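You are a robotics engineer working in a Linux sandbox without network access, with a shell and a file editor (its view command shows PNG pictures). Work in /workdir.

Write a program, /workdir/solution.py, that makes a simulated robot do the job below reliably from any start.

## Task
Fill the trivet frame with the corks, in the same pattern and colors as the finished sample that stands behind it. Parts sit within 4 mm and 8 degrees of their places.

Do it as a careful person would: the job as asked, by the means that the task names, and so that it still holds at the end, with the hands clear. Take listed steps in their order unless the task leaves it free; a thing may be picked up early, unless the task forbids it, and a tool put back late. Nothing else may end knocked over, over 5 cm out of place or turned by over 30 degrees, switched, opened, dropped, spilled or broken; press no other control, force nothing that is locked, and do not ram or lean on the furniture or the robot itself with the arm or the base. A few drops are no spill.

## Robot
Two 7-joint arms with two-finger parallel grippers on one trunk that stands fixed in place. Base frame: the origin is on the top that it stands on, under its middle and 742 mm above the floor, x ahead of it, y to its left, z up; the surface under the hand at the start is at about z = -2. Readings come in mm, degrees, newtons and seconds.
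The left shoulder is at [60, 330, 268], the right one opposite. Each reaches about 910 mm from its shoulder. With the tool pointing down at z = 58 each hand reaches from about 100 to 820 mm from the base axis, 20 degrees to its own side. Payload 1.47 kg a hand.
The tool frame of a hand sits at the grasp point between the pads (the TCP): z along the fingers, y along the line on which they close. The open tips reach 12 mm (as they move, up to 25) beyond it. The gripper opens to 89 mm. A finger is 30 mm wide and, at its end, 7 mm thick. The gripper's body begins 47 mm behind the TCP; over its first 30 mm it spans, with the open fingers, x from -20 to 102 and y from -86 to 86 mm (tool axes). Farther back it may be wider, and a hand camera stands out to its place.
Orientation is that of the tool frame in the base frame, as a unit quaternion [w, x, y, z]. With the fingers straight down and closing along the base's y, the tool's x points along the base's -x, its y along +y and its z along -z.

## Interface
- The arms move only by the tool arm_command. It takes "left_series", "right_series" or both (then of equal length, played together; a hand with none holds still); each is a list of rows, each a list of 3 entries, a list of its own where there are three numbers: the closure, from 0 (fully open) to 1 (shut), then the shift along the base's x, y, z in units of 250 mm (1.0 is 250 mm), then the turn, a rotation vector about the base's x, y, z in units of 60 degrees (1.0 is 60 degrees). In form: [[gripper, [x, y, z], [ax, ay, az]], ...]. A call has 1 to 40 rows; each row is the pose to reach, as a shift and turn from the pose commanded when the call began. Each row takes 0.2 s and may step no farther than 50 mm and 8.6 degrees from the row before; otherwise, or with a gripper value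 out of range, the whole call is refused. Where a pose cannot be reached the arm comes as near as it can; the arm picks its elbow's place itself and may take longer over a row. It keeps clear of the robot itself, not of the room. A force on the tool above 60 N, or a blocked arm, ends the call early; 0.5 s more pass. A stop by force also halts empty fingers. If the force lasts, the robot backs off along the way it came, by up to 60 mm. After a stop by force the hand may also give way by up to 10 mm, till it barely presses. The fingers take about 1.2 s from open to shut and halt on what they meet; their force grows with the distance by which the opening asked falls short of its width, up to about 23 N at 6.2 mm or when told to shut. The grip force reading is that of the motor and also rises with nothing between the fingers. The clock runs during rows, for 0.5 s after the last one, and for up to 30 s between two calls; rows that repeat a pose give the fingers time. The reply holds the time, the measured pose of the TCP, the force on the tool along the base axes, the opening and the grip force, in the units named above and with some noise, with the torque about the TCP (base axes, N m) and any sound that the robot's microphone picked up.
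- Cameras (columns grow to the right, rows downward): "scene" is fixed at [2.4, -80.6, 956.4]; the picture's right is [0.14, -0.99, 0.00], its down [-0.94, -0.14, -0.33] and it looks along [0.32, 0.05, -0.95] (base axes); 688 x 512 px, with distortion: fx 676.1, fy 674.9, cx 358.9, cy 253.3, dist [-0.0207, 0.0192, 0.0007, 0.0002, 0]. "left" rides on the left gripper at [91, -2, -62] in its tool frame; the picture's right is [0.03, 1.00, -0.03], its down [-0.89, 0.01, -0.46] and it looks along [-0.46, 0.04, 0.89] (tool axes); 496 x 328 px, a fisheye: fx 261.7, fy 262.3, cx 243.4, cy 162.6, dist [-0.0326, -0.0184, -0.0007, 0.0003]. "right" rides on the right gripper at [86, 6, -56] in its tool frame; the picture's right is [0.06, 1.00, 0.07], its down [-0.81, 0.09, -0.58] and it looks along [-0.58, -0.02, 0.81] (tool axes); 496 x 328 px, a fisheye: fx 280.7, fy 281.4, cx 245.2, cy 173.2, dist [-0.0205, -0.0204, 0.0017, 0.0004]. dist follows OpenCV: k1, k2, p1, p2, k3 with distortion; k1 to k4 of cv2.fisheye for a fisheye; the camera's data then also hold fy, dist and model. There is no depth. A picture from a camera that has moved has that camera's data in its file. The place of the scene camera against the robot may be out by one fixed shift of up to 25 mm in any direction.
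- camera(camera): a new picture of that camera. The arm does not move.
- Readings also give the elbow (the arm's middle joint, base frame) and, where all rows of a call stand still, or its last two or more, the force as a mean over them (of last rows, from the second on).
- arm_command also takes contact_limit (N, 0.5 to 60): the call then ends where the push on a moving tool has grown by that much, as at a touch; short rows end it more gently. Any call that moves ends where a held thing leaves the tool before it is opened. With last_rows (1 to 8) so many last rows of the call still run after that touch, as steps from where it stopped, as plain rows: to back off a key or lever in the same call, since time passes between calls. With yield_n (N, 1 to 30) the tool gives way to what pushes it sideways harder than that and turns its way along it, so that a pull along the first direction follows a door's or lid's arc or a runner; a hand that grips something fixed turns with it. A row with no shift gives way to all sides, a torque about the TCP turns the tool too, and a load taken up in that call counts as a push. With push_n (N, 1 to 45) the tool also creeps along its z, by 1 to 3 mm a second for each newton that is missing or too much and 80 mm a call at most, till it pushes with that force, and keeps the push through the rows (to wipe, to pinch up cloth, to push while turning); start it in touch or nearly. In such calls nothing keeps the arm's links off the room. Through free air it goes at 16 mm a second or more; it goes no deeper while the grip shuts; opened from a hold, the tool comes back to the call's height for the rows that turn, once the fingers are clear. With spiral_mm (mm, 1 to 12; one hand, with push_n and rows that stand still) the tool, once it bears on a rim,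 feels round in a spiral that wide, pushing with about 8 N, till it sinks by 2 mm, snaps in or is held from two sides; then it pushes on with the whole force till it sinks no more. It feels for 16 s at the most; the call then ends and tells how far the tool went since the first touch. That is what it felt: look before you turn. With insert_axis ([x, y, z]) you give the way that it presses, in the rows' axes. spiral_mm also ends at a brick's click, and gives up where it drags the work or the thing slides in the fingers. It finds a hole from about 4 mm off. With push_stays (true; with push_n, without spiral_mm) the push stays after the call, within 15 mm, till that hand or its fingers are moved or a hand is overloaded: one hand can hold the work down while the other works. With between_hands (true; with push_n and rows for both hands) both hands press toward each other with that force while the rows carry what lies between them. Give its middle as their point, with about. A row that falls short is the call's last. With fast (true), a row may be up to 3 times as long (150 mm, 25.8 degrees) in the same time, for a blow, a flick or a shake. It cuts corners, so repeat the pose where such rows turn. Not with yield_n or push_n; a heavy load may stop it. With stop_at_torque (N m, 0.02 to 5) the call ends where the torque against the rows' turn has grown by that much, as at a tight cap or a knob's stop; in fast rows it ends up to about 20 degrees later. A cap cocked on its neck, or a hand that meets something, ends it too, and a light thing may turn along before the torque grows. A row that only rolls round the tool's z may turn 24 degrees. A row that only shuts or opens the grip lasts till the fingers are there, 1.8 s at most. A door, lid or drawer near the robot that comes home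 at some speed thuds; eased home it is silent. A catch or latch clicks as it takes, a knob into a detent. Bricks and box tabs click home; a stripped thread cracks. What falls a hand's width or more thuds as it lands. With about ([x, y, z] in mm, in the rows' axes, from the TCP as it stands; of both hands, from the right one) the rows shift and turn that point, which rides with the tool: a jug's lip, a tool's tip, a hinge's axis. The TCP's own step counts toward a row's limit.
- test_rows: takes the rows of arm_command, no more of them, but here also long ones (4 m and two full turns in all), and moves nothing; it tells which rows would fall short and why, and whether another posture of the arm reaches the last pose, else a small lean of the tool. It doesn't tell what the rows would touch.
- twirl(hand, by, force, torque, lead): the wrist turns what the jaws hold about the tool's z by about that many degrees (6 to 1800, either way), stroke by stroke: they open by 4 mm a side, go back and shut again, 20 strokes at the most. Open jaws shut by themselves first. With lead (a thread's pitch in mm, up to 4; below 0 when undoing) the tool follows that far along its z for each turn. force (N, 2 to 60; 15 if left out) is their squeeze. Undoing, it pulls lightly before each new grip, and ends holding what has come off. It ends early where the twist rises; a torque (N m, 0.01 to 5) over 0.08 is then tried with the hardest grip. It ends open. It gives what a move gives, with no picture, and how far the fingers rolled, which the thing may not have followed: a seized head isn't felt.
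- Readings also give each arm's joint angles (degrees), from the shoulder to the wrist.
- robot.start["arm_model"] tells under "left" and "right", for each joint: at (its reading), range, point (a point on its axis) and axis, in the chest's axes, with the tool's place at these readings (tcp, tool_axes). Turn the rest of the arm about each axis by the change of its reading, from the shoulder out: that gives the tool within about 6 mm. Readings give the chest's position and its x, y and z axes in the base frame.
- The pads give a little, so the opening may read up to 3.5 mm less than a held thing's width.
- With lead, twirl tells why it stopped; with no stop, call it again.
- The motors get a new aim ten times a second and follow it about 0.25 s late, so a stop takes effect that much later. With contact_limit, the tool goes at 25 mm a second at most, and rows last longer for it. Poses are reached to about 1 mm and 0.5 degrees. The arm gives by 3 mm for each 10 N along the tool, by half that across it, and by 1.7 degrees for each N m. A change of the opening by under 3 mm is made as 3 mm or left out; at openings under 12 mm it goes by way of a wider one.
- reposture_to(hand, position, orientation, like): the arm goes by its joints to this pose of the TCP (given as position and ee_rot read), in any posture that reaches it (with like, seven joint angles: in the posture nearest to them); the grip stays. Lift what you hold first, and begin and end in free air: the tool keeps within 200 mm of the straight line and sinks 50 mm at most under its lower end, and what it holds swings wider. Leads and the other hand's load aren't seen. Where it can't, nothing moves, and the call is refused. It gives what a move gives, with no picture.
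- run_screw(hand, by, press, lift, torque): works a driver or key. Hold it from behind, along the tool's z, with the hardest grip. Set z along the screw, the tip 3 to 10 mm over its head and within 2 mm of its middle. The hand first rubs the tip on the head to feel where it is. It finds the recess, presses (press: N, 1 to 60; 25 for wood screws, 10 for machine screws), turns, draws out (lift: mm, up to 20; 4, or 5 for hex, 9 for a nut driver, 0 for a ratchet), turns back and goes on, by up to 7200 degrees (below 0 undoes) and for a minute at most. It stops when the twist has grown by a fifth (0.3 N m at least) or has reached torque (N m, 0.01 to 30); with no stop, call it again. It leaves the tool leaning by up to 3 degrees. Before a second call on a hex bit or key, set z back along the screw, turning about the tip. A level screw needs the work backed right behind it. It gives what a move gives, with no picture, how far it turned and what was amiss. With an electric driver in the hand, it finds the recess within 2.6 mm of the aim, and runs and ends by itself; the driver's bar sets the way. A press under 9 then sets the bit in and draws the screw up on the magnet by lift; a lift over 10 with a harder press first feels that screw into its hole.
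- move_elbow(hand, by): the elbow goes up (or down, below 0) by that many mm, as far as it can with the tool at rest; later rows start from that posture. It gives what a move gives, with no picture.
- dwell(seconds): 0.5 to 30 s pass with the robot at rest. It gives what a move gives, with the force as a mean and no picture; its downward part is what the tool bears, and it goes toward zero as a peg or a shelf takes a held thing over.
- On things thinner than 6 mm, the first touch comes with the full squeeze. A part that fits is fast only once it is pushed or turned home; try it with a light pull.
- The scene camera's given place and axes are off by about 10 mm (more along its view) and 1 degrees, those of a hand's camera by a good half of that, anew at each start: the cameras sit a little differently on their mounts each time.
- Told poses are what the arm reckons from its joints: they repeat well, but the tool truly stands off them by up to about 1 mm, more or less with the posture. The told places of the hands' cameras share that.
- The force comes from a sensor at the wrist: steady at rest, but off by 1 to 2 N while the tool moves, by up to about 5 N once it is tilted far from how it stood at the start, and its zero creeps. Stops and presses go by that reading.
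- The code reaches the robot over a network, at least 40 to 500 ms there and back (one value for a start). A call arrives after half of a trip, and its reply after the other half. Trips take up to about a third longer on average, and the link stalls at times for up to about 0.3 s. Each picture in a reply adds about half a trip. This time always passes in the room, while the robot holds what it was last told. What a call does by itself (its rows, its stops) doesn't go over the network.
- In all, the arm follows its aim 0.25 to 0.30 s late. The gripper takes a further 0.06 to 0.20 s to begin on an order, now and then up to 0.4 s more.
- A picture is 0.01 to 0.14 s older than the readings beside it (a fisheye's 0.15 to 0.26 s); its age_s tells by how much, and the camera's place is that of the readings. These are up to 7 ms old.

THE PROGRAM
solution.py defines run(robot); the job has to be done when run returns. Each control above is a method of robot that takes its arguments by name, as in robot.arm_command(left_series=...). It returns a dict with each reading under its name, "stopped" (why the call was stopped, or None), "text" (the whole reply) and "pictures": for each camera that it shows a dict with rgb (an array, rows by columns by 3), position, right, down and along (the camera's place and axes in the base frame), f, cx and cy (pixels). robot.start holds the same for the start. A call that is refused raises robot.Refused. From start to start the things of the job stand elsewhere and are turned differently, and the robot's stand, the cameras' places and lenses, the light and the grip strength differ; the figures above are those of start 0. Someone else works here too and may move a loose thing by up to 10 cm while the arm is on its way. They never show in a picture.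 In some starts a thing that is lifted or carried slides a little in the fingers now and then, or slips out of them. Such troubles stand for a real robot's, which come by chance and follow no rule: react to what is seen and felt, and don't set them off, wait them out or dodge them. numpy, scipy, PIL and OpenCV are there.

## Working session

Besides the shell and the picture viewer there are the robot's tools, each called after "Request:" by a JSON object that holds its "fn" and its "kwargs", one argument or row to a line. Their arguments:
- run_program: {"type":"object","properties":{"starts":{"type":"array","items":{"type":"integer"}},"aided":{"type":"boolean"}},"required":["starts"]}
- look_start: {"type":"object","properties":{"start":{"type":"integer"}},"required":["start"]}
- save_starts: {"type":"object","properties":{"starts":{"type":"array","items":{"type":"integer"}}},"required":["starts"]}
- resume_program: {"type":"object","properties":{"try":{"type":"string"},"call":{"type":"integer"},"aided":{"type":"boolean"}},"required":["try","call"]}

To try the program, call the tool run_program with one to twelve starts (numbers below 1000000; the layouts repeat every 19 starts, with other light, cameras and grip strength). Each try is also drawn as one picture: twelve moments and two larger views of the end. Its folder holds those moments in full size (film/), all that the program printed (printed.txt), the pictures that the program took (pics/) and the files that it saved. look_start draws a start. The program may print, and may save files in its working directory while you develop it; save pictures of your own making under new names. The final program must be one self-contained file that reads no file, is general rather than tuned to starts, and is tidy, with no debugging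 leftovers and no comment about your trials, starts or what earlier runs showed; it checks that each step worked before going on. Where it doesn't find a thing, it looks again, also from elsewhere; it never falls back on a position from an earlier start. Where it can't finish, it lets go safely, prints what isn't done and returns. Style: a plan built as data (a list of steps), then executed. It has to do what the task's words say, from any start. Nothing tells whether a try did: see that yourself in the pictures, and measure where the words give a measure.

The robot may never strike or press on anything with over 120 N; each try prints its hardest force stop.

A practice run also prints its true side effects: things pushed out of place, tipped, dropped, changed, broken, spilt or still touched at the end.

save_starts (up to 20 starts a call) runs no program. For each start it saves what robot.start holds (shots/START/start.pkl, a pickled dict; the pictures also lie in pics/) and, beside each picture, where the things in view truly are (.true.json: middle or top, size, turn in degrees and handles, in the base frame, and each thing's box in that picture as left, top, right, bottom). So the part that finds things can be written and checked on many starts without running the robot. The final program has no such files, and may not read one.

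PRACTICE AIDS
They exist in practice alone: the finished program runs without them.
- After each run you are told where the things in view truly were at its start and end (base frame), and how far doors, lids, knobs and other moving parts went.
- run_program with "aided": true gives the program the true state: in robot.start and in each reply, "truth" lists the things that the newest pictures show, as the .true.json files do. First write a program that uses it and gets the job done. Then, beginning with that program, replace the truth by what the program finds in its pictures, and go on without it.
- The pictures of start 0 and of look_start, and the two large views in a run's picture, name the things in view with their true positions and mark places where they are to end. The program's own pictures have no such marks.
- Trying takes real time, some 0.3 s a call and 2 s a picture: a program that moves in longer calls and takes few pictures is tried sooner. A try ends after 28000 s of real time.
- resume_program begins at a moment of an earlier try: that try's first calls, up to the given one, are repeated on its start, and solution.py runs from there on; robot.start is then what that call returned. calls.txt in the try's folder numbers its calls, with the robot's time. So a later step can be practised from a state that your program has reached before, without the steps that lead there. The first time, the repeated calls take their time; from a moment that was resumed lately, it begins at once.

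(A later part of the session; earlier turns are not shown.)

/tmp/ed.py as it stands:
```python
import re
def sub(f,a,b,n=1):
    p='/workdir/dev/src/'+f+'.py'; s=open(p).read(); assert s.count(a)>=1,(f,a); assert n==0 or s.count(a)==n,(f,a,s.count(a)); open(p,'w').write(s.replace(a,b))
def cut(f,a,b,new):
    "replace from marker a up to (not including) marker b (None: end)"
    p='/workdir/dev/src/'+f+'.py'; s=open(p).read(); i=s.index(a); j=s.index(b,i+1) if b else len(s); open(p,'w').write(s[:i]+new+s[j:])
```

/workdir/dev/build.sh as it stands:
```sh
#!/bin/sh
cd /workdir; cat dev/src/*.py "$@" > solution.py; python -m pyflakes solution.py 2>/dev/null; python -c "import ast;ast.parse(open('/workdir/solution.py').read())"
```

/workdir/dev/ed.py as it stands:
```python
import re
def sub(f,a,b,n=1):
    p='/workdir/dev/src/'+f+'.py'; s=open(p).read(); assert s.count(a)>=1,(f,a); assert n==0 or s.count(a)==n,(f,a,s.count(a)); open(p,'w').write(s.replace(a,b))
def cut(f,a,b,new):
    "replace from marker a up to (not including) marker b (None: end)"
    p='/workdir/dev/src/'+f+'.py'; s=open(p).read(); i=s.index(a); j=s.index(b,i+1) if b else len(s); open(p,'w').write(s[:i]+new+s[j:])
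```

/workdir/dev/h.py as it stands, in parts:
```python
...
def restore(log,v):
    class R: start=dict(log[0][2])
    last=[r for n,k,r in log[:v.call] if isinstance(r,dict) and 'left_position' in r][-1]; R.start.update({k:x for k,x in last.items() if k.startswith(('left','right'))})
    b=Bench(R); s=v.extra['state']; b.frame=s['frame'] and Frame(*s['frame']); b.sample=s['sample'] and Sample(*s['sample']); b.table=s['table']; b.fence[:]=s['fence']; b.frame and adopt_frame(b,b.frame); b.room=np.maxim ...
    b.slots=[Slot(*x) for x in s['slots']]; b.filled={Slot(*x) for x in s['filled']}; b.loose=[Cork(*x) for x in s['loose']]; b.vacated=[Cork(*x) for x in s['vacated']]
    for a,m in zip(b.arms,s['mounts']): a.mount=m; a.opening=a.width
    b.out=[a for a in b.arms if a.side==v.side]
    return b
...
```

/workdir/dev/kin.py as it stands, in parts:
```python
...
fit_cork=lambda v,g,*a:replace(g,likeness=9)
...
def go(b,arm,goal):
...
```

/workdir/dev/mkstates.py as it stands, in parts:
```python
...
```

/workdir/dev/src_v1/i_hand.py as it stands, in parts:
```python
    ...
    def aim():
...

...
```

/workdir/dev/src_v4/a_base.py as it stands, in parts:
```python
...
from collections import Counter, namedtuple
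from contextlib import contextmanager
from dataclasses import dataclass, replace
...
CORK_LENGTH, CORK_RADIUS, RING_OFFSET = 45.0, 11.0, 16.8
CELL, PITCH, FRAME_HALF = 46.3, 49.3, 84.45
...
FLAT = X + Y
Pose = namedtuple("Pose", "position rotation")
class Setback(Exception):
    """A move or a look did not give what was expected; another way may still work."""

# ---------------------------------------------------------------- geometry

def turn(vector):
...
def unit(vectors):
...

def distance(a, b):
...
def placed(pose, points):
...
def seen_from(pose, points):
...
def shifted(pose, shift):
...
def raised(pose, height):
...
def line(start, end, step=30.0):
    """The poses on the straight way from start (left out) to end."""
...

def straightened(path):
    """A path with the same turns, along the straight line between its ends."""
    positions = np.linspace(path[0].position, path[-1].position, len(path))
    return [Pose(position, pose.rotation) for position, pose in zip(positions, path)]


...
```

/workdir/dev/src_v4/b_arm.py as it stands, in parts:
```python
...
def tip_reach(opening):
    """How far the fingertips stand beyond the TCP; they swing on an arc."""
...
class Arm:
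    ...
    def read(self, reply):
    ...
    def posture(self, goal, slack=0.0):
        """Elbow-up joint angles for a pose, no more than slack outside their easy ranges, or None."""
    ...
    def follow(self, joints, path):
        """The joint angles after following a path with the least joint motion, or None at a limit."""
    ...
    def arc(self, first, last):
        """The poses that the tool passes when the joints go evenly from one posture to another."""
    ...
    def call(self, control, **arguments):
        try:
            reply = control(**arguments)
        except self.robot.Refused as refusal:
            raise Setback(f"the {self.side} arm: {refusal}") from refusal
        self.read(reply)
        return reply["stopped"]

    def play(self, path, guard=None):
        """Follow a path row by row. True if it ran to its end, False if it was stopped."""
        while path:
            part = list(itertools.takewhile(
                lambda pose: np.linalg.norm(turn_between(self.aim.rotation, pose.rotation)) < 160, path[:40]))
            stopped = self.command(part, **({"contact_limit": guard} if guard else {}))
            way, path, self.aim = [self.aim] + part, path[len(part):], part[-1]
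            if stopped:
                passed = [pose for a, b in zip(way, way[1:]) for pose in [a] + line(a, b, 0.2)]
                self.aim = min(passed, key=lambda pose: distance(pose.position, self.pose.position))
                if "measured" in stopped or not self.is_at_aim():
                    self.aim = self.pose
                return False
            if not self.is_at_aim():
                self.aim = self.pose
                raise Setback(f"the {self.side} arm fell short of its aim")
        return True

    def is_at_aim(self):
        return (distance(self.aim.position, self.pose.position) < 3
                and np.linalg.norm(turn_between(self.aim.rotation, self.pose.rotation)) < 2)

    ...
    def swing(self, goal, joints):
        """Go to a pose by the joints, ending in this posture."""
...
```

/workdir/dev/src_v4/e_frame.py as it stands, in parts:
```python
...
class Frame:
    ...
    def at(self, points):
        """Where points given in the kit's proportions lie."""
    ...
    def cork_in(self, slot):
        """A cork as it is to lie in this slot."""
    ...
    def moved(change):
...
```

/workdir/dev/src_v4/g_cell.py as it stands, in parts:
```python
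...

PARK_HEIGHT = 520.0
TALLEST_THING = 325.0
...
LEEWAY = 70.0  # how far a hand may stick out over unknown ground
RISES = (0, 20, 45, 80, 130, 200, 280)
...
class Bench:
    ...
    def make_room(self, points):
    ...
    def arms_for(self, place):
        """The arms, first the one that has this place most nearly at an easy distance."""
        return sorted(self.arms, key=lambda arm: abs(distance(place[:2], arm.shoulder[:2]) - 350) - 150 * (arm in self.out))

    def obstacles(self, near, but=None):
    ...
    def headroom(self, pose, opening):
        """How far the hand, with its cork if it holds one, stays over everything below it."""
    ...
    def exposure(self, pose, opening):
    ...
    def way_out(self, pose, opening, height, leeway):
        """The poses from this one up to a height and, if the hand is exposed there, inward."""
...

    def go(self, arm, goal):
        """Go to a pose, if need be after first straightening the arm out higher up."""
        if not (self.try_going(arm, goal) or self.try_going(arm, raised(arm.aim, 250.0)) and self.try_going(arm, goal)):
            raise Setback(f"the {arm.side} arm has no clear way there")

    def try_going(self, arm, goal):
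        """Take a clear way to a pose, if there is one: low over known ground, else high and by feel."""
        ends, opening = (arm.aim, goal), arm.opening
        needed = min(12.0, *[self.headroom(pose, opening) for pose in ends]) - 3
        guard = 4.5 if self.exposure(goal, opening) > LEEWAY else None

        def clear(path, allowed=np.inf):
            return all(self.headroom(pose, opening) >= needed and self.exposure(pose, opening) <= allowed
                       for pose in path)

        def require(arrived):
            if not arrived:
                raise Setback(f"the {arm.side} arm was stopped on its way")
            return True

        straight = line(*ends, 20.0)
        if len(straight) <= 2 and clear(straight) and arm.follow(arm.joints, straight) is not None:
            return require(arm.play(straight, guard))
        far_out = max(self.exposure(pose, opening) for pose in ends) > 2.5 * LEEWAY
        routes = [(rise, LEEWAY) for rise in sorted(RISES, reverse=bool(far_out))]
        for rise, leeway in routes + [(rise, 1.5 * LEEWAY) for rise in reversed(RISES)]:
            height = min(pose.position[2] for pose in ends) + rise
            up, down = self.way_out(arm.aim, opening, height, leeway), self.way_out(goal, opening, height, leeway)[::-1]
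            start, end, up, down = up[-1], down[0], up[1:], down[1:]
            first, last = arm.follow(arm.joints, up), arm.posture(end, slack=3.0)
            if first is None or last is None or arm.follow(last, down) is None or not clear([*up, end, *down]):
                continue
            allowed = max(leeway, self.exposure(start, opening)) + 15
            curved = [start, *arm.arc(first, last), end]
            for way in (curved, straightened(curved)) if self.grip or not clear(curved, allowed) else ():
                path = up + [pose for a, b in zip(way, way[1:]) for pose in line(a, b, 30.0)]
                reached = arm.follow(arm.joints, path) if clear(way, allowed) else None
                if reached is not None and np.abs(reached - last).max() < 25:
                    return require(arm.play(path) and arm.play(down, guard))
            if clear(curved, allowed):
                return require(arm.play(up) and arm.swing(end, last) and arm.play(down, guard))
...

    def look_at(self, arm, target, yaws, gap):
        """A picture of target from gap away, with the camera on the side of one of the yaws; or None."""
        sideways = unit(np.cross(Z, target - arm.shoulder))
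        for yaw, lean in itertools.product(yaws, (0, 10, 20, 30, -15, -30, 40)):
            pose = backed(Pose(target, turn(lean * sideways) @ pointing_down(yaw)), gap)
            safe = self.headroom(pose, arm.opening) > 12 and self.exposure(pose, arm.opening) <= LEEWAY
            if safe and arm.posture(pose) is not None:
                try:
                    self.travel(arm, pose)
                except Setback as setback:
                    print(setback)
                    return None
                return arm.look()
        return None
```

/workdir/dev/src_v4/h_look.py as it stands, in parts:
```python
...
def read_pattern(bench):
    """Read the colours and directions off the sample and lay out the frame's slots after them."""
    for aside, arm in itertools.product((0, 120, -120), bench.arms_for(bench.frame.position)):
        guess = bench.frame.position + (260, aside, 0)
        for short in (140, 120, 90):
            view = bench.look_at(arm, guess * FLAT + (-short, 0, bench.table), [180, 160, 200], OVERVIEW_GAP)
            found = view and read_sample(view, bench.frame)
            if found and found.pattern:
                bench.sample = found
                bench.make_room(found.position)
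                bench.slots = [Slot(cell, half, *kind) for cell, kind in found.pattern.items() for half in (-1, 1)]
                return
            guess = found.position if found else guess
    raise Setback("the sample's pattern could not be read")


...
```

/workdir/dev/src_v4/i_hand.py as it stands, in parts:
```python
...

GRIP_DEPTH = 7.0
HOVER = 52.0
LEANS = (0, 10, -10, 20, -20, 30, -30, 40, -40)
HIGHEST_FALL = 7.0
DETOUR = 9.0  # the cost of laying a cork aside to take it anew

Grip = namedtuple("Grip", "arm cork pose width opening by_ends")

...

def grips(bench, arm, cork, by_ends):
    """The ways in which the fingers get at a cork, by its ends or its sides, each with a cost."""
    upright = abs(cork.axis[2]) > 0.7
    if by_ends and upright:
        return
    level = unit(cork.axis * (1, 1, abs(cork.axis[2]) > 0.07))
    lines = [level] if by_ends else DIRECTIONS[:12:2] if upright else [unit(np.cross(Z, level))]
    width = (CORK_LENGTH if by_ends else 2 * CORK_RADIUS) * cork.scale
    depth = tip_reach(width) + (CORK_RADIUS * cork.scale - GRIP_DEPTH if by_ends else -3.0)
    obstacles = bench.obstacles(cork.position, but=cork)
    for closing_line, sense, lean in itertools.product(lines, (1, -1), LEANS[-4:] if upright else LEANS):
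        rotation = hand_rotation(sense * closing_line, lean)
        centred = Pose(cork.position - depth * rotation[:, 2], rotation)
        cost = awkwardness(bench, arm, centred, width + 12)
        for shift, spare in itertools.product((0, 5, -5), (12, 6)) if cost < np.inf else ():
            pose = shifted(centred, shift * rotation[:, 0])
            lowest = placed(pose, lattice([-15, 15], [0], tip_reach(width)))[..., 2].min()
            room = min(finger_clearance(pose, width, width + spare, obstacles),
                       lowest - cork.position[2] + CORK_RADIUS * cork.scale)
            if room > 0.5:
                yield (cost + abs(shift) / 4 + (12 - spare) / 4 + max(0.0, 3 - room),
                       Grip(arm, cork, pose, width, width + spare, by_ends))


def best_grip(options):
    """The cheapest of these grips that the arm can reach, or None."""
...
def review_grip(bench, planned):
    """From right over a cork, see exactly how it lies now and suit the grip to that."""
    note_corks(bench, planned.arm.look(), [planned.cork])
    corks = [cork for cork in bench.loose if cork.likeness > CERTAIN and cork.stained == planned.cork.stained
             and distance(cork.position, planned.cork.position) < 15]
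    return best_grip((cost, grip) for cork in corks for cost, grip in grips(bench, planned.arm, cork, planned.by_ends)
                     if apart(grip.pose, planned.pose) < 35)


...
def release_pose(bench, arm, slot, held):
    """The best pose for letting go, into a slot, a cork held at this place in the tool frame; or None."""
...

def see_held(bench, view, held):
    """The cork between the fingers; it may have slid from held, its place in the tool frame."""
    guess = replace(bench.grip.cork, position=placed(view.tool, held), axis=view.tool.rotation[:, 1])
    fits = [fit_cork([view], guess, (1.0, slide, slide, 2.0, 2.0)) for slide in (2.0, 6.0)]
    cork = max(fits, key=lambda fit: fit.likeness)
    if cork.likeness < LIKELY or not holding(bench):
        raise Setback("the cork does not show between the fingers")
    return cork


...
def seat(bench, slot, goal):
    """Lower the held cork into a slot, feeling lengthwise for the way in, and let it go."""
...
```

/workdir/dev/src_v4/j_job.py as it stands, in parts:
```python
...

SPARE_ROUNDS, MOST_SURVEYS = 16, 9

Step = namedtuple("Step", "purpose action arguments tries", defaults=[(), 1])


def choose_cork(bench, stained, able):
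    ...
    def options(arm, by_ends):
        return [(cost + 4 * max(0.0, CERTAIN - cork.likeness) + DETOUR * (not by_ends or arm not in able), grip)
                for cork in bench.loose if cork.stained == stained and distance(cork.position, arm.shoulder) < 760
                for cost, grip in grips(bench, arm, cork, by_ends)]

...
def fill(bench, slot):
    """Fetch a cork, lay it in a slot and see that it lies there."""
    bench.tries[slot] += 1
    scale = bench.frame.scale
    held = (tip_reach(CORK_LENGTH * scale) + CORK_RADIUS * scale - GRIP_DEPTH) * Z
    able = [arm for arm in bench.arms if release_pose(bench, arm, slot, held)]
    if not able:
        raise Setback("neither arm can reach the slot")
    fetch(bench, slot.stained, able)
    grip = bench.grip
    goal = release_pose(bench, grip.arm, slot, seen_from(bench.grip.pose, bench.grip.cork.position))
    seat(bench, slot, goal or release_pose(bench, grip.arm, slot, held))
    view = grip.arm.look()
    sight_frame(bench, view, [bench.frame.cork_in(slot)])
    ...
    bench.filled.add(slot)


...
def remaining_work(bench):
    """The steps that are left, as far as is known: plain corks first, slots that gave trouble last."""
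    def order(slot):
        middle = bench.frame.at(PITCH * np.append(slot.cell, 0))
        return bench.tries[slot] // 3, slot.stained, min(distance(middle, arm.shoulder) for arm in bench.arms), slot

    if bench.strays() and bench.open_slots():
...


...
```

```bash
cd /workdir && cat > /tmp/e1.py <<'E'
exec(open('/workdir/dev/ed.py').read())
# room: sample's front
sub('h_look',"bench.make_room(found.position)","bench.make_room(found.position - 40 * X)")
# helper
sub('a_base','''def straightened(path):''','''def through(poses, step):
    """The poses on the way from the first of these (left out) over all the others."""
    return [pose for start, end in zip(poses, poses[1:]) for pose in line(start, end, step)]


def straightened(path):''')
sub('a_base','''# ---------------------------------------------------------------- geometry
''','''class Refusal(Setback):
    """The robot did not take a call on; nothing has moved."""


# ---------------------------------------------------------------- geometry
''')
sub('b_arm','raise Setback(f"the {self.side} arm: {refusal}") from refusal','raise Refusal(f"the {self.side} arm: {refusal}") from refusal')
sub('b_arm','''                passed = [pose for a, b in zip(way, way[1:]) for pose in [a] + line(a, b, 0.2)]
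                self.aim = min(passed, key=lambda pose: distance(pose.position, self.pose.position))
''','''                self.aim = self.passed(way[:1] + through(way, 0.2))[-1]
''')
sub('b_arm','''    def is_at_aim(self):''','''    def passed(self, way):
        """A way as far as the tool has come on it."""
        return way[:1 + int(np.argmin([distance(pose.position, self.pose.position) for pose in way]))]

    def venture(self, path, guard):
        """Follow a path like play, but come back along it if something is met."""
        way = [self.aim, *path]
        if self.play(path, guard):
            return True
        self.play(through([self.aim, *self.passed(way)[-2:0:-1], way[0]], 15.0))
        return False

    def is_at_aim(self):''')
cut('g_cell','    def go(self, arm, goal):','    def look_at(','''    def go(self, arm, goal):
        """Go to a pose, if need be by way of a place where the arm has more play."""
        if not (self.try_going(arm, goal) or self.ease(arm) and self.try_going(arm, goal)):
            raise Setback(f"the {arm.side} arm has no clear way there")

    def ease(self, arm):
        """Bring a hand higher up and nearer to an easy distance from its shoulder."""
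        outward = (arm.aim.position - arm.shoulder) * FLAT
        stretch = np.clip(EASY_REACH - np.linalg.norm(outward), -80, 80) * unit(outward)
        for rise, part in itertools.product((120, 60, 30), (1.0, 0.5)):
            path = line(arm.aim, shifted(arm.aim, part * stretch + np.clip(250 - arm.aim.position[2], 0, rise) * Z))
            allowed = max(LEEWAY, self.exposure(arm.aim, arm.opening))
            if self.is_clear(arm, path, allowed) and arm.follow(arm.joints, path) is not None:
                return arm.play(path)
        return self.try_going(arm, raised(arm.aim, 250.0))

    def is_clear(self, arm, path, allowed=np.inf):
        """Whether a hand on this path keeps over the things below it and sticks out no more than allowed."""
        needed = min(12.0, *[self.headroom(pose, arm.opening) for pose in (arm.aim, path[-1])]) - 3
        return all(self.headroom(pose, arm.opening) >= needed and self.exposure(pose, arm.opening) <= allowed
                   for pose in path)

    def try_going(self, arm, goal):
        """Take a clear way to a pose, if there is one: low over known ground, else high and by feel."""
        def require(arrived):
            if not arrived:
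                raise Setback(f"the {arm.side} arm was stopped on its way")
            return True

        ends, opening = (arm.aim, goal), arm.opening
        guard = 4.5 if self.exposure(goal, opening) > LEEWAY else None
        straight = line(*ends, 20.0)
        if len(straight) <= 2 and self.is_clear(arm, straight) and arm.follow(arm.joints, straight) is not None:
            return require(arm.venture(straight, guard))
        far_out = max(self.exposure(pose, opening) for pose in ends) > 2.5 * LEEWAY
        routes = [(rise, LEEWAY) for rise in sorted(RISES, reverse=bool(far_out))]
        for rise, leeway in routes + [(rise, 1.5 * LEEWAY) for rise in reversed(RISES)]:
            height = min(pose.position[2] for pose in ends) + rise
            up, down = (self.way_out(pose, opening, height, leeway) for pose in ends)
            start, end, up, down = up[-1], down[-1], up[1:], down[-2::-1]
            first, last = arm.follow(arm.joints, up), arm.posture(end, slack=3.0)
            if first is None or last is None or arm.follow(last, down) is None:
                continue
            if not self.is_clear(arm, [*up, end, *down]):
                continue
            allowed = max(leeway, self.exposure(start, opening)) + 15
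            curved = [start, *arm.arc(first, last), end]
            can_swing = self.is_clear(arm, curved, allowed)
            for way in (curved, straightened(curved)) if self.grip or not can_swing else ():
                path = up + through(way, 30.0)
                reached = arm.follow(arm.joints, path) if self.is_clear(arm, way, allowed) else None
                if reached is not None and np.abs(reached - last).max() < 25:
                    return require(arm.play(path) and arm.venture(down, guard))
            if can_swing:
                with suppress(Refusal):
                    return require(arm.play(up) and arm.swing(end, last) and arm.venture(down, guard))
                break
        return False

''')
sub('a_base','from contextlib import contextmanager','from contextlib import contextmanager, suppress')
sub('g_cell','PARK_HEIGHT = 520.0','PARK_HEIGHT, EASY_REACH = 520.0, 350.0')
sub('g_cell','''        return sorted(self.arms, key=lambda arm: abs(distance(place[:2], arm.shoulder[:2]) - 350) - 150 * (arm in self.out))
''','''        def effort(arm):
            return abs(distance(place[:2], arm.shoulder[:2]) - EASY_REACH) - 150 * (arm in self.out)

        return sorted(self.arms, key=effort)
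''')
# bites
sub('i_hand','GRIP_DEPTH = 7.0\n','BITES = (7.0, 9.5, 12.0)  # how far the fingertips reach down the ends of a cork\n')
sub('i_hand','HIGHEST_FALL = 7.0','EASY_FALL, HIGHEST_FALL = 4.5, 7.0')
sub('i_hand','def grips(bench, arm, cork, by_ends):','''def held_at(bite, scale):
    """The place in the tool frame of a cork that is held by its ends."""
    return (tip_reach(CORK_LENGTH * scale) + CORK_RADIUS * scale - bite) * Z


def grips(bench, arm, cork, by_ends, bite=BITES[0]):''')
sub('i_hand','''    depth = tip_reach(width) + (CORK_RADIUS * cork.scale - GRIP_DEPTH if by_ends else -3.0)
''','')
sub('i_hand','''        centred = Pose(cork.position - depth * rotation[:, 2], rotation)
''','''        held = held_at(max(bite - max(0, abs(lean) - 10) / 4, BITES[0]), cork.scale) if by_ends else (tip_reach(width) - 3) * Z
        centred = Pose(cork.position - rotation @ held, rotation)
''')
sub('i_hand','''def see_held(bench, view, held):''','''def deepest_bite(bench, arm, slot):
    """The firmest grip with which an arm still gets a cork low into a slot; None if it cannot reach there."""
    meant, deepest = bench.frame.cork_in(slot), None
    for bite in BITES:
        held = held_at(bite, meant.scale)
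        pose = release_pose(bench, arm, slot, held)
        if pose is None or deepest and distance(placed(pose, held), meant.position) > EASY_FALL:
            break
        deepest = bite
    return deepest


def see_held(bench, view, held):''')
sub('i_hand','''    guess = replace(bench.grip.cork, position=placed(view.tool, held), axis=view.tool.rotation[:, 1])
    fits = [fit_cork([view], guess, (1.0, slide, slide, 2.0, 2.0)) for slide in (2.0, 6.0)]
    cork = max(fits, key=lambda fit: fit.likeness)
''','''    def fit(slide, freedom):
        guess = replace(bench.grip.cork, position=placed(view.tool, held) - slide * Z, axis=view.tool.rotation[:, 1])
        return fit_cork([view], guess, (1.0, freedom, freedom, 2.0, 2.0))

    cork = max(fit(0, 2.0), fit(2, 5.0), fit(7, 4.0), key=lambda cork: cork.likeness)
''')
sub('j_job','for cost, grip in grips(bench, arm, cork, by_ends)]','for cost, grip in grips(bench, arm, cork, by_ends, able.get(arm, BITES[-1]))]')
sub('j_job','''    scale = bench.frame.scale
    held = (tip_reach(CORK_LENGTH * scale) + CORK_RADIUS * scale - GRIP_DEPTH) * Z
    able = [arm for arm in bench.arms if release_pose(bench, arm, slot, held)]
''','''    able = {arm: bite for arm in bench.arms if (bite := deepest_bite(bench, arm, slot))}
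''')
sub('j_job','''    goal = release_pose(bench, grip.arm, slot, seen_from(bench.grip.pose, bench.grip.cork.position))
    seat(bench, slot, goal or release_pose(bench, grip.arm, slot, held))
''','''    goal = release_pose(bench, grip.arm, slot, seen_from(grip.pose, grip.cork.position))
    seat(bench, slot, goal or release_pose(bench, grip.arm, slot, held_at(able[grip.arm], grip.cork.scale)))
''')
sub('j_job','''    """The steps that are left, as far as is known: plain corks first, slots that gave trouble last."""
    def order(slot):
        middle = bench.frame.at(PITCH * np.append(slot.cell, 0))
        return bench.tries[slot] // 3, slot.stained, min(distance(middle, arm.shoulder) for arm in bench.arms), slot
''','''    """The steps that are left, as far as is known; slots that gave trouble come last."""
    def order(slot):
        along, across = np.abs(slot.cell[::-1] if slot.along_y else slot.cell)
        middle = bench.frame.at(PITCH * np.append(slot.cell, 0))
        nearness = min(distance(middle, arm.shoulder) for arm in bench.arms)
        return bench.tries[slot] // 3, LAYING_ORDER.index((along, across)), nearness, slot
''')
sub('j_job','''SPARE_ROUNDS, MOST_SURVEYS = 16, 9
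''','''SPARE_ROUNDS, MOST_SURVEYS = 16, 9
# Cells by their distance from the middle along and across their corks; in this order the
# fingers mostly come down over cells that are still empty.
LAYING_ORDER = [(0, 1), (1, 1), (1, 0), (0, 0)]
''')
E
python /tmp/e1.py && sh dev/build.sh dev/rec.py; sed -i 's/b.make_room(b.sample.position)/b.make_room(b.sample.position-40*X)/' dev/h.py dev/kin.py; python --version
```

```text
Python 3.13.15
```

```bash
cd /workdir && cat > /tmp/e2.py <<'E'
exec(open('/workdir/dev/ed.py').read())
sub('i_hand','"arm cork pose width opening by_ends")','"arm cork pose width opening by_ends bite")')
sub('i_hand','Grip(arm, cork, pose, width, width + spare, by_ends))','Grip(arm, cork, pose, width, width + spare, by_ends, bite))')
sub('i_hand','''    return best_grip((cost, grip) for cork in corks for cost, grip in grips(bench, planned.arm, cork, planned.by_ends)
''','''    return best_grip((cost, grip) for cork in corks
                     for cost, grip in grips(bench, planned.arm, cork, planned.by_ends, planned.bite)
''')
E
python /tmp/e2.py && sh dev/build.sh dev/rec.py; export OMP_NUM_THREADS=1 OPENBLAS_NUM_THREADS=1; python dev/mkstates.py; (timeout 560 python dev/kin.py 0 2 0 > /tmp/k0.txt 2>&1 &  timeout 560 python dev/kin.py 1 2 0 > /tmp/k1.txt 2>&1; wait); cat /tmp/k0.txt /tmp/k1.txt
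```

```text
[0, 1, 2, 3, 4, 5, 6, 7, 8, 9, 10, 11, 12, 13, 14, 15, 16, 17, 18]
020_start209 0 0 [38, 1, 4, 15] 10 {}
020_start211 2 0 [38, 1, 5, 13] 10 {}
018_start213 4 0 [42, 3, 3, 26] 12 {}
014_start69 12 0 [35, 2, 5, 15] 11 {}
014_start72 15 0 [39, 1, 4, 14] 10 {}
014_start74 17 0 [41, 1, 8, 13] 13 {}
020_start215 6 0 [39, 1, 3, 16] 10 {}
020_start217 8 0 [38, 2, 5, 14] 10 {}
015_start109 14 0 [39, 2, 5, 14] 10 {}
020_start210 1 0 [38, 2, 4, 15] 9 {}
020_start219 10 0 [37, 3, 4, 16] 11 {}
020_start212 3 0 [41, 2, 3, 15] 10 {}
012_start68 11 0 [41, 1, 2, 16] 9 {}
018_start203 13 0 [39, 0, 5, 14] 9 {}
014_start73 16 0 [37, 0, 1, 17] 9 {}
020_start214 5 0 [41, 2, 2, 19] 15 {'the left arm has no clear way there': 1}
018_start216 7 0 [39, 1, 7, 12] 11 {}
018_start237 9 0 [39, 0, 5, 17] 10 {}
015_start113 18 0 [43, 1, 7, 11] 10 {}
```

Request:
{"fn": "run_program", "kwargs": {
  "starts": [211,214,219,0,113,216,74,109]
}}

```text
start 211: the program ran to its end; ended at 1907 s after 687 calls; force stops 0; side effects: none; picture: runs/021_start211/film.png
truly, at the start (base frame, mm): trivet frame middle [331.0, 94.0, 2.0], turned -50.0 degrees; plain cork middle [392.0, 289.0, 10.0], turned 81.0 degrees; plain cork middle [405.0, 374.0, 10.0], turned 81.0 degrees; stained cork middle [439.0, -187.0, 9.0], turned 98.0 degrees; stained cork middle [429.0, -119.0, 9.0], turned 95.0 degrees; plain cork middle [338.0, 306.0, 10.0], turned 78.0 degrees; plain cork middle [350.0, 383.0, 10.0], turned 81.0 degrees; stained cork middle [383.0, -195.0, 9.0], turned 98.0 degrees; stained cork middle [373.0, -123.0, 9.0], turned 98.0 degrees; plain cork middle [283.0, 315.0, 10.0], turned 81.0 degrees; plain cork middle [295.0, 391.0, 10.0], turned 81.0 degrees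; stained cork middle [328.0, -203.0, 9.0], turned 98.0 degrees; stained cork middle [318.0, -131.0, 9.0], turned 98.0 degrees; plain cork middle [228.0, 323.0, 10.0], turned 81.0 degrees; plain cork middle [240.0, 400.0, 10.0], turned 81.0 degrees; stained cork middle [273.0, -211.0, 9.0], turned -86.0 degrees
truly, at the end (base frame, mm): trivet frame middle [331.0, 94.0, 2.0], turned -50.0 degrees; plain cork middle [328.0, 155.0, 13.0], turned 129.0 degrees; plain cork middle [389.0, 81.0, 13.0], turned 129.0 degrees; stained cork middle [361.0, 134.0, 13.0], turned -140.0 degrees; stained cork middle [301.0, 55.0, 13.0], turned -139.0 degrees; plain cork middle [254.0, 93.0, 13.0], turned 130.0 degrees; plain cork middle [345.0, 169.0, 13.0], turned -51.0 degrees; stained cork middle [287.0, 71.0, 13.0], turned 41.0 degrees; stained cork middle [355.0, 66.0, 13.0], turned 40.0 degrees; plain cork middle [271.0, 107.0, 13.0], turned 131.0 degrees; plain cork middle [316.0, 19.0, 13.0], turned 130.0 degrees; stained cork middle [307.0, 123.0, 13.0], turned 40.0 degrees; stained cork middle [369.0, 49.0, 13.0], turned 40.0 degrees; plain cork middle [630.0, 392.0, 1.0], turned 132.0 degrees; plain cork middle [333.0, 33.0, 13.0], turned 130.0 degrees; stained cork middle [374.0, 117.0, 13.0], turned -140.0 degrees

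start 214: the program ran to its end; ended at 923 s after 416 calls; force stops 0; side effects: none; picture: runs/021_start214/film.png
truly, at the start (base frame, mm): trivet frame middle [263.0, 133.0, 7.0], turned -105.0 degrees; plain cork middle [389.0, 265.0, 15.0], turned 79.0 degrees; plain cork middle [403.0, 339.0, 15.0], turned 79.0 degrees; stained cork middle [355.0, -230.0, 14.0], turned 85.0 degrees; stained cork middle [362.0, -164.0, 14.0], turned -95.0 degrees; plain cork middle [335.0, 275.0, 15.0], turned 79.0 degrees; plain cork middle [349.0, 350.0, 15.0], turned 79.0 degrees; stained cork middle [300.0, -225.0, 14.0], turned 85.0 degrees; stained cork middle [306.0, -156.0, 14.0], turned 85.0 degrees; plain cork middle [280.0, 286.0, 15.0], turned 79.0 degrees; plain cork middle [295.0, 360.0, 15.0], turned 79.0 degrees; stained cork middle [245.0, -221.0, 14.0], turned 85.0 degrees; stained cork middle [251.0, -151.0, 14.0], turned 85.0 degrees; plain cork middle [226.0, 297.0, 15.0], turned 79.0 degrees; plain cork middle [241.0, 371.0, 15.0], turned 79.0 degrees; stained cork middle [183.0, -231.0, 17.0], turned -151.0 degrees
truly, at the end (base frame, mm): trivet frame middle [264.0, 133.0, 7.0], turned -105.0 degrees; plain cork middle [335.0, 165.0, 18.0], turned -105.0 degrees; plain cork middle [288.0, 76.0, 18.0], turned 75.0 degrees; stained cork middle [308.0, 109.0, 18.0], turned -15.0 degrees; stained cork middle [248.0, 74.0, 18.0], turned 165.0 degrees; plain cork middle [240.0, 190.0, 18.0], turned 74.0 degrees; plain cork middle [193.0, 101.0, 18.0], turned 75.0 degrees; stained cork middle [254.0, 97.0, 18.0], turned 164.0 degrees; stained cork middle [280.0, 191.0, 18.0], turned 165.0 degrees; plain cork middle [217.0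, 196.0, 18.0], turned 75.0 degrees; plain cork middle [214.0, 95.0, 18.0], turned 75.0 degrees; stained cork middle [213.0, 134.0, 18.0], turned 165.0 degrees; stained cork middle [273.0, 170.0, 18.0], turned 165.0 degrees; plain cork middle [309.0, 70.0, 18.0], turned -105.0 degrees; plain cork middle [314.0, 170.0, 18.0], turned 75.0 degrees; stained cork middle [314.0, 132.0, 18.0], turned -15.0 degrees

start 219: the program ran to its end; ended at 830 s after 404 calls; force stops 0; side effects: none; picture: runs/021_start219/film.png
truly, at the start (base frame, mm): trivet frame middle [312.0, 114.0, 6.0], turned -96.0 degrees; plain cork middle [529.0, 312.0, 13.0], turned 83.0 degrees; plain cork middle [537.0, 382.0, 13.0], turned 83.0 degrees; stained cork middle [425.0, -171.0, 16.0], turned 165.0 degrees; stained cork middle [426.0, -110.0, 13.0], turned 82.0 degrees; plain cork middle [476.0, 326.0, 13.0], turned 85.0 degrees; plain cork middle [483.0, 389.0, 13.0], turned 83.0 degrees; stained cork middle [361.0, -179.0, 13.0], turned 82.0 degrees; stained cork middle [372.0, -102.0, 13.0], turned 82.0 degrees; plain cork middle [450.0, 140.0, 5.0], turned 94.0 degrees; plain cork middle [429.0, 395.0, 13.0], turned 83.0 degrees; stained cork middle [306.0, -172.0, 13.0], turned 82.0 degrees; stained cork middle [317.0, -95.0, 13.0], turned -98.0 degrees; plain cork middle [366.0, 330.0, 13.0], turned 84.0 degrees; plain cork middle [375.0, 401.0, 13.0], turned 83.0 degrees; stained cork middle [252.0, -164.0, 13.0], turned 82.0 degrees
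truly, at the end (base frame, mm): trivet frame middle [312.0, 114.0, 6.0], turned -96.0 degrees; plain cork middle [323.0, 112.0, 17.0], turned -96.0 degrees; plain cork middle [301.0, 115.0, 17.0], turned 83.0 degrees; stained cork middle [362.0, 121.0, 17.0], turned 173.0 degrees; stained cork middle [308.0, 77.0, 17.0], turned -7.0 degrees; plain cork middle [345.0, 60.0, 17.0], turned 83.0 degrees; plain cork middle [377.0, 157.0, 17.0], turned 84.0 degrees; stained cork middle [261.0, 109.0, 17.0], turned -6.0 degrees; stained cork middle [306.0, 53.0, 17.0], turned -6.0 degrees; plain cork middle [355.0, 159.0, 17.0], turned 84.0 degrees; plain cork middle [268.0, 69.0, 17.0], turned 84.0 degrees; stained cork middle [360.0, 98.0, 17.0], turned -6.0 degrees; stained cork middle [318.0, 175.0, 17.0], turned 174.0 degrees; plain cork middle [257.0, 171.0, 17.0], turned 84.0 degrees; plain cork middle [246.0, 72.0, 17.0], turned 84.0 degrees; stained cork middle [265.0, 131.0, 17.0], turned -7.0 degrees

start 0: the program ran to its end; ended at 819 s after 401 calls; force stops 0; side effects: none; picture: runs/021_start0/film.png
truly, at the start (base frame, mm): trivet frame middle [339.0, 68.0, 10.0], turned -99.0 degrees; plain cork middle [442.0, 274.0, 17.0], turned 91.0 degrees; plain cork middle [439.0, 350.0, 17.0], turned 92.0 degrees; stained cork middle [394.0, -246.0, 17.0], turned 92.0 degrees; stained cork middle [387.0, -164.0, 17.0], turned 94.0 degrees; plain cork middle [393.0, 266.0, 17.0], turned 92.0 degrees; plain cork middle [390.0, 349.0, 17.0], turned 92.0 degrees; stained cork middle [342.0, -250.0, 17.0], turned 94.0 degrees; stained cork middle [336.0, -177.0, 17.0], turned 92.0 degrees; plain cork middle [343.0, 265.0, 17.0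], turned 92.0 degrees; plain cork middle [340.0, 347.0, 17.0], turned 92.0 degrees; stained cork middle [290.0, -256.0, 17.0], turned 96.0 degrees; stained cork middle [284.0, -172.0, 17.0], turned 94.0 degrees; plain cork middle [293.0, 263.0, 17.0], turned 92.0 degrees; plain cork middle [290.0, 345.0, 17.0], turned 92.0 degrees; stained cork middle [238.0, -258.0, 17.0], turned 93.0 degrees
truly, at the end (base frame, mm): trivet frame middle [339.0, 68.0, 10.0], turned -99.0 degrees; plain cork middle [327.0, 70.0, 21.0], turned 81.0 degrees; plain cork middle [349.0, 66.0, 21.0], turned -98.0 degrees; stained cork middle [384.0, 50.0, 21.0], turned 172.0 degrees; stained cork middle [290.0, 65.0, 21.0], turned 172.0 degrees; plain cork middle [273.0, 30.0, 21.0], turned 81.0 degrees; plain cork middle [382.0, 110.0, 21.0], turned 81.0 degrees; stained cork middle [330.0, 10.0, 21.0], turned 171.0 degrees; stained cork middle [347.0, 125.0, 21.0], turned 171.0 degrees; plain cork middle [309.0, 121.0, 21.0], turned 81.0 degrees; plain cork middle [294.0, 26.0, 21.0], turned 81.0 degrees; stained cork middle [333.0, 33.0, 21.0], turned 171.0 degrees; stained cork middle [344.0, 104.0, 21.0], turned -9.0 degrees; plain cork middle [287.0, 124.0, 21.0], turned 81.0 degrees; plain cork middle [368.0, 15.0, 21.0], turned 82.0 degrees; stained cork middle [387.0, 71.0, 21.0], turned 171.0 degrees

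start 113: the program ran to its end; ended at 923 s after 424 calls; force stops 0; side effects: none; picture: runs/021_start113/film.png
truly, at the start (base frame, mm): trivet frame middle [267.0, 220.0, 6.0], turned -79.0 degrees; plain cork middle [407.0, 462.0, 12.0], turned 99.0 degrees; plain cork middle [398.0, 520.0, 12.0], turned 99.0 degrees; stained cork middle [352.0, -86.0, 13.0], turned 87.0 degrees; stained cork middle [357.0, -4.0, 13.0], turned 87.0 degrees; plain cork middle [357.0, 445.0, 12.0], turned 100.0 degrees; plain cork middle [344.0, 523.0, 12.0], turned 99.0 degrees; stained cork middle [297.0, -93.0, 13.0], turned 87.0 degrees; stained cork middle [303.0, 0.0, 13.0], turned 87.0 degrees; plain cork middle [303.0, 449.0, 12.0], turned 100.0 degrees; plain cork middle [292.0, 514.0, 12.0], turned 99.0 degrees; stained cork middle [244.0, -79.0, 13.0], turned 87.0 degrees; stained cork middle [249.0, 3.0, 13.0], turned 87.0 degrees; plain cork middle [251.0, 436.0, 12.0], turned 99.0 degrees; plain cork middle [230.0, 502.0, 15.0], turned -85.0 degrees; stained cork middle [190.0, -76.0, 13.0], turned -94.0 degrees
truly, at the end (base frame, mm): trivet frame middle [267.0, 220.0, 6.0], turned -79.0 degrees; plain cork middle [314.0, 177.0, 17.0], turned 101.0 degrees; plain cork middle [317.0, 281.0, 17.0], turned 101.0 degrees; stained cork middle [219.0, 199.0, 17.0], turned 11.0 degrees; stained cork middle [260.0, 257.0, 17.0], turned 11.0 degrees; plain cork middle [196.0, 258.0, 17.0], turned 101.0 degrees; plain cork middle [219.0, 263.0, 17.0], turned -79.0 degrees; stained cork middle [314.0, 241.0, 17.0], turned 11.0 degrees; stained cork middle [274.0, 182.0, 17.0], turned 12.0 degrees; plain cork middle [215.0, 158.0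, 17.0], turned 101.0 degrees; plain cork middle [239.0, 162.0, 17.0], turned -79.0 degrees; stained cork middle [255.0, 280.0, 17.0], turned -169.0 degrees; stained cork middle [279.0, 158.0, 17.0], turned 11.0 degrees; plain cork middle [295.0, 277.0, 17.0], turned 101.0 degrees; plain cork middle [337.0, 181.0, 17.0], turned -79.0 degrees; stained cork middle [319.0, 217.0, 17.0], turned 12.0 degrees

start 216: the program ran to its end; ended at 1218 s after 558 calls; force stops 0; side effects: none; picture: runs/021_start216/film.png
truly, at the start (base frame, mm): trivet frame middle [287.0, 94.0, 9.0], turned 166.0 degrees; plain cork middle [479.0, 256.0, 16.0], turned 93.0 degrees; plain cork middle [490.0, 409.0, 8.0], turned -166.0 degrees; stained cork middle [428.0, -251.0, 15.0], turned 82.0 degrees; stained cork middle [439.0, -170.0, 15.0], turned 82.0 degrees; plain cork middle [431.0, 253.0, 16.0], turned 93.0 degrees; plain cork middle [427.0, 327.0, 16.0], turned 93.0 degrees; stained cork middle [376.0, -244.0, 15.0], turned 82.0 degrees; stained cork middle [387.0, -163.0, 15.0], turned 82.0 degrees; plain cork middle [383.0, 251.0, 16.0], turned 93.0 degrees; plain cork middle [379.0, 324.0, 16.0], turned 93.0 degrees; stained cork middle [324.0, -237.0, 15.0], turned 82.0 degrees; stained cork middle [334.0, -156.0, 15.0], turned 82.0 degrees; plain cork middle [335.0, 248.0, 16.0], turned 93.0 degrees; plain cork middle [331.0, 322.0, 16.0], turned 93.0 degrees; stained cork middle [271.0, -229.0, 15.0], turned 82.0 degrees
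truly, at the end (base frame, mm): trivet frame middle [197.0, 73.0, 9.0], turned 172.0 degrees; plain cork middle [195.0, 62.0, 20.0], turned -8.0 degrees; plain cork middle [241.0, 28.0, 20.0], turned 172.0 degrees; stained cork middle [178.0, 26.0, 20.0], turned -98.0 degrees; stained cork middle [201.0, 22.0, 20.0], turned -98.0 degrees; plain cork middle [256.0, 127.0, 20.0], turned -8.0 degrees; plain cork middle [238.0, 6.0, 20.0], turned -8.0 degrees; stained cork middle [193.0, 125.0, 20.0], turned 82.0 degrees; stained cork middle [234.0, 68.0, 20.0], turned 82.0 degrees; plain cork middle [157.0, 140.0, 20.0], turned 172.0 degrees; plain cork middle [142.0, 42.0, 20.0], turned -8.0 degrees; stained cork middle [216.0, 121.0, 20.0], turned -98.0 degrees; stained cork middle [136.0, 83.0, 20.0], turned -98.0 degrees; plain cork middle [153.0, 118.0, 20.0], turned 172.0 degrees; plain cork middle [139.0, 19.0, 20.0], turned -8.0 degrees; stained cork middle [257.0, 65.0, 20.0], turned 82.0 degrees

start 74: the program ran to its end; ended at 890 s after 425 calls; force stops 0; side effects: none; picture: runs/021_start74/film.png
truly, at the start (base frame, mm): trivet frame middle [279.0, 251.0, 8.0], turned -75.0 degrees; plain cork middle [339.0, 479.0, 18.0], turned 37.0 degrees; plain cork middle [336.0, 537.0, 15.0], turned 94.0 degrees; stained cork middle [415.0, -29.0, 14.0], turned 96.0 degrees; stained cork middle [407.0, 48.0, 14.0], turned 96.0 degrees; plain cork middle [289.0, 466.0, 15.0], turned 93.0 degrees; plain cork middle [284.0, 533.0, 15.0], turned 94.0 degrees; stained cork middle [363.0, -34.0, 14.0], turned 96.0 degrees; stained cork middle [356.0, 42.0, 14.0], turned 96.0 degrees; plain cork middle [237.0, 456.0, 15.0], turned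 94.0 degrees; plain cork middle [231.0, 529.0, 15.0], turned 94.0 degrees; stained cork middle [312.0, -40.0, 14.0], turned -86.0 degrees; stained cork middle [304.0, 37.0, 14.0], turned 96.0 degrees; plain cork middle [184.0, 452.0, 15.0], turned 94.0 degrees; plain cork middle [179.0, 526.0, 15.0], turned 94.0 degrees; stained cork middle [261.0, -45.0, 14.0], turned 96.0 degrees
truly, at the end (base frame, mm): trivet frame middle [278.0, 251.0, 8.0], turned -75.0 degrees; plain cork middle [253.0, 192.0, 20.0], turned 105.0 degrees; plain cork middle [327.0, 316.0, 20.0], turned -75.0 degrees; stained cork middle [325.0, 276.0, 20.0], turned -165.0 degrees; stained cork middle [269.0, 289.0, 20.0], turned 15.0 degrees; plain cork middle [228.0, 290.0, 20.0], turned 105.0 degrees; plain cork middle [230.0, 186.0, 20.0], turned 105.0 degrees; stained cork middle [331.0, 253.0, 20.0], turned 15.0 degrees; stained cork middle [233.0, 226.0, 20.0], turned 15.0 degrees; plain cork middle [304.0, 311.0, 20.0], turned 105.0 degrees; plain cork middle [205.0, 285.0, 20.0], turned 107.0 degrees; stained cork middle [263.0, 311.0, 20.0], turned -165.0 degrees; stained cork middle [295.0, 189.0, 20.0], turned 15.0 degrees; plain cork middle [351.0, 217.0, 20.0], turned -76.0 degrees; plain cork middle [329.0, 211.0, 20.0], turned 104.0 degrees; stained cork middle [226.0, 248.0, 20.0], turned 15.0 degrees

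start 109: the program ran to its end; ended at 867 s after 411 calls; force stops 0; side effects: none; picture: runs/021_start109/film.png
truly, at the start (base frame, mm): trivet frame middle [299.0, 56.0, 2.0], turned -63.0 degrees; plain cork middle [501.0, 273.0, 10.0], turned 77.0 degrees; plain cork middle [518.0, 345.0, 10.0], turned 77.0 degrees; stained cork middle [417.0, -228.0, 9.0], turned 83.0 degrees; stained cork middle [426.0, -150.0, 9.0], turned 83.0 degrees; plain cork middle [449.0, 291.0, 10.0], turned -101.0 degrees; plain cork middle [466.0, 363.0, 10.0], turned 78.0 degrees; stained cork middle [365.0, -222.0, 9.0], turned 83.0 degrees; stained cork middle [374.0, -144.0, 9.0], turned 83.0 degrees; plain cork middle [394.0, 298.0, 10.0], turned -105.0 degrees; plain cork middle [411.0, 370.0, 10.0], turned 79.0 degrees; stained cork middle [319.0, -204.0, 11.0], turned 105.0 degrees; stained cork middle [318.0, -133.0, 11.0], turned -75.0 degrees; plain cork middle [341.0, 311.0, 10.0], turned 77.0 degrees; plain cork middle [358.0, 383.0, 10.0], turned -101.0 degrees; stained cork middle [262.0, -189.0, 11.0], turned 160.0 degrees
truly, at the end (base frame, mm): trivet frame middle [299.0, 56.0, 2.0], turned -63.0 degrees; plain cork middle [309.0, 62.0, 13.0], turned -63.0 degrees; plain cork middle [375.0, 40.0, 13.0], turned 117.0 degrees; stained cork middle [337.0, 87.0, 13.0], turned -153.0 degrees; stained cork middle [260.0, 24.0, 13.0], turned -154.0 degrees; plain cork middle [311.0, 116.0, 13.0], turned -63.0 degrees; plain cork middle [355.0, 30.0, 13.0], turned -63.0 degrees; stained cork middle [326.0, 3.0, 13.0], turned 25.0 degrees; stained cork middle [251.0, 44.0, 13.0], turned -152.0 degrees; plain cork middle [223.0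, 72.0, 13.0], turned -63.0 degrees; plain cork middle [267.0, -15.0, 13.0], turned 117.0 degrees; stained cork middle [316.0, 23.0, 13.0], turned 26.0 degrees; stained cork middle [272.0, 108.0, 13.0], turned -153.0 degrees; plain cork middle [243.0, 83.0, 13.0], turned 117.0 degrees; plain cork middle [330.0, 126.0, 13.0], turned -63.0 degrees; stained cork middle [347.0, 68.0, 13.0], turned 27.0 degrees
```

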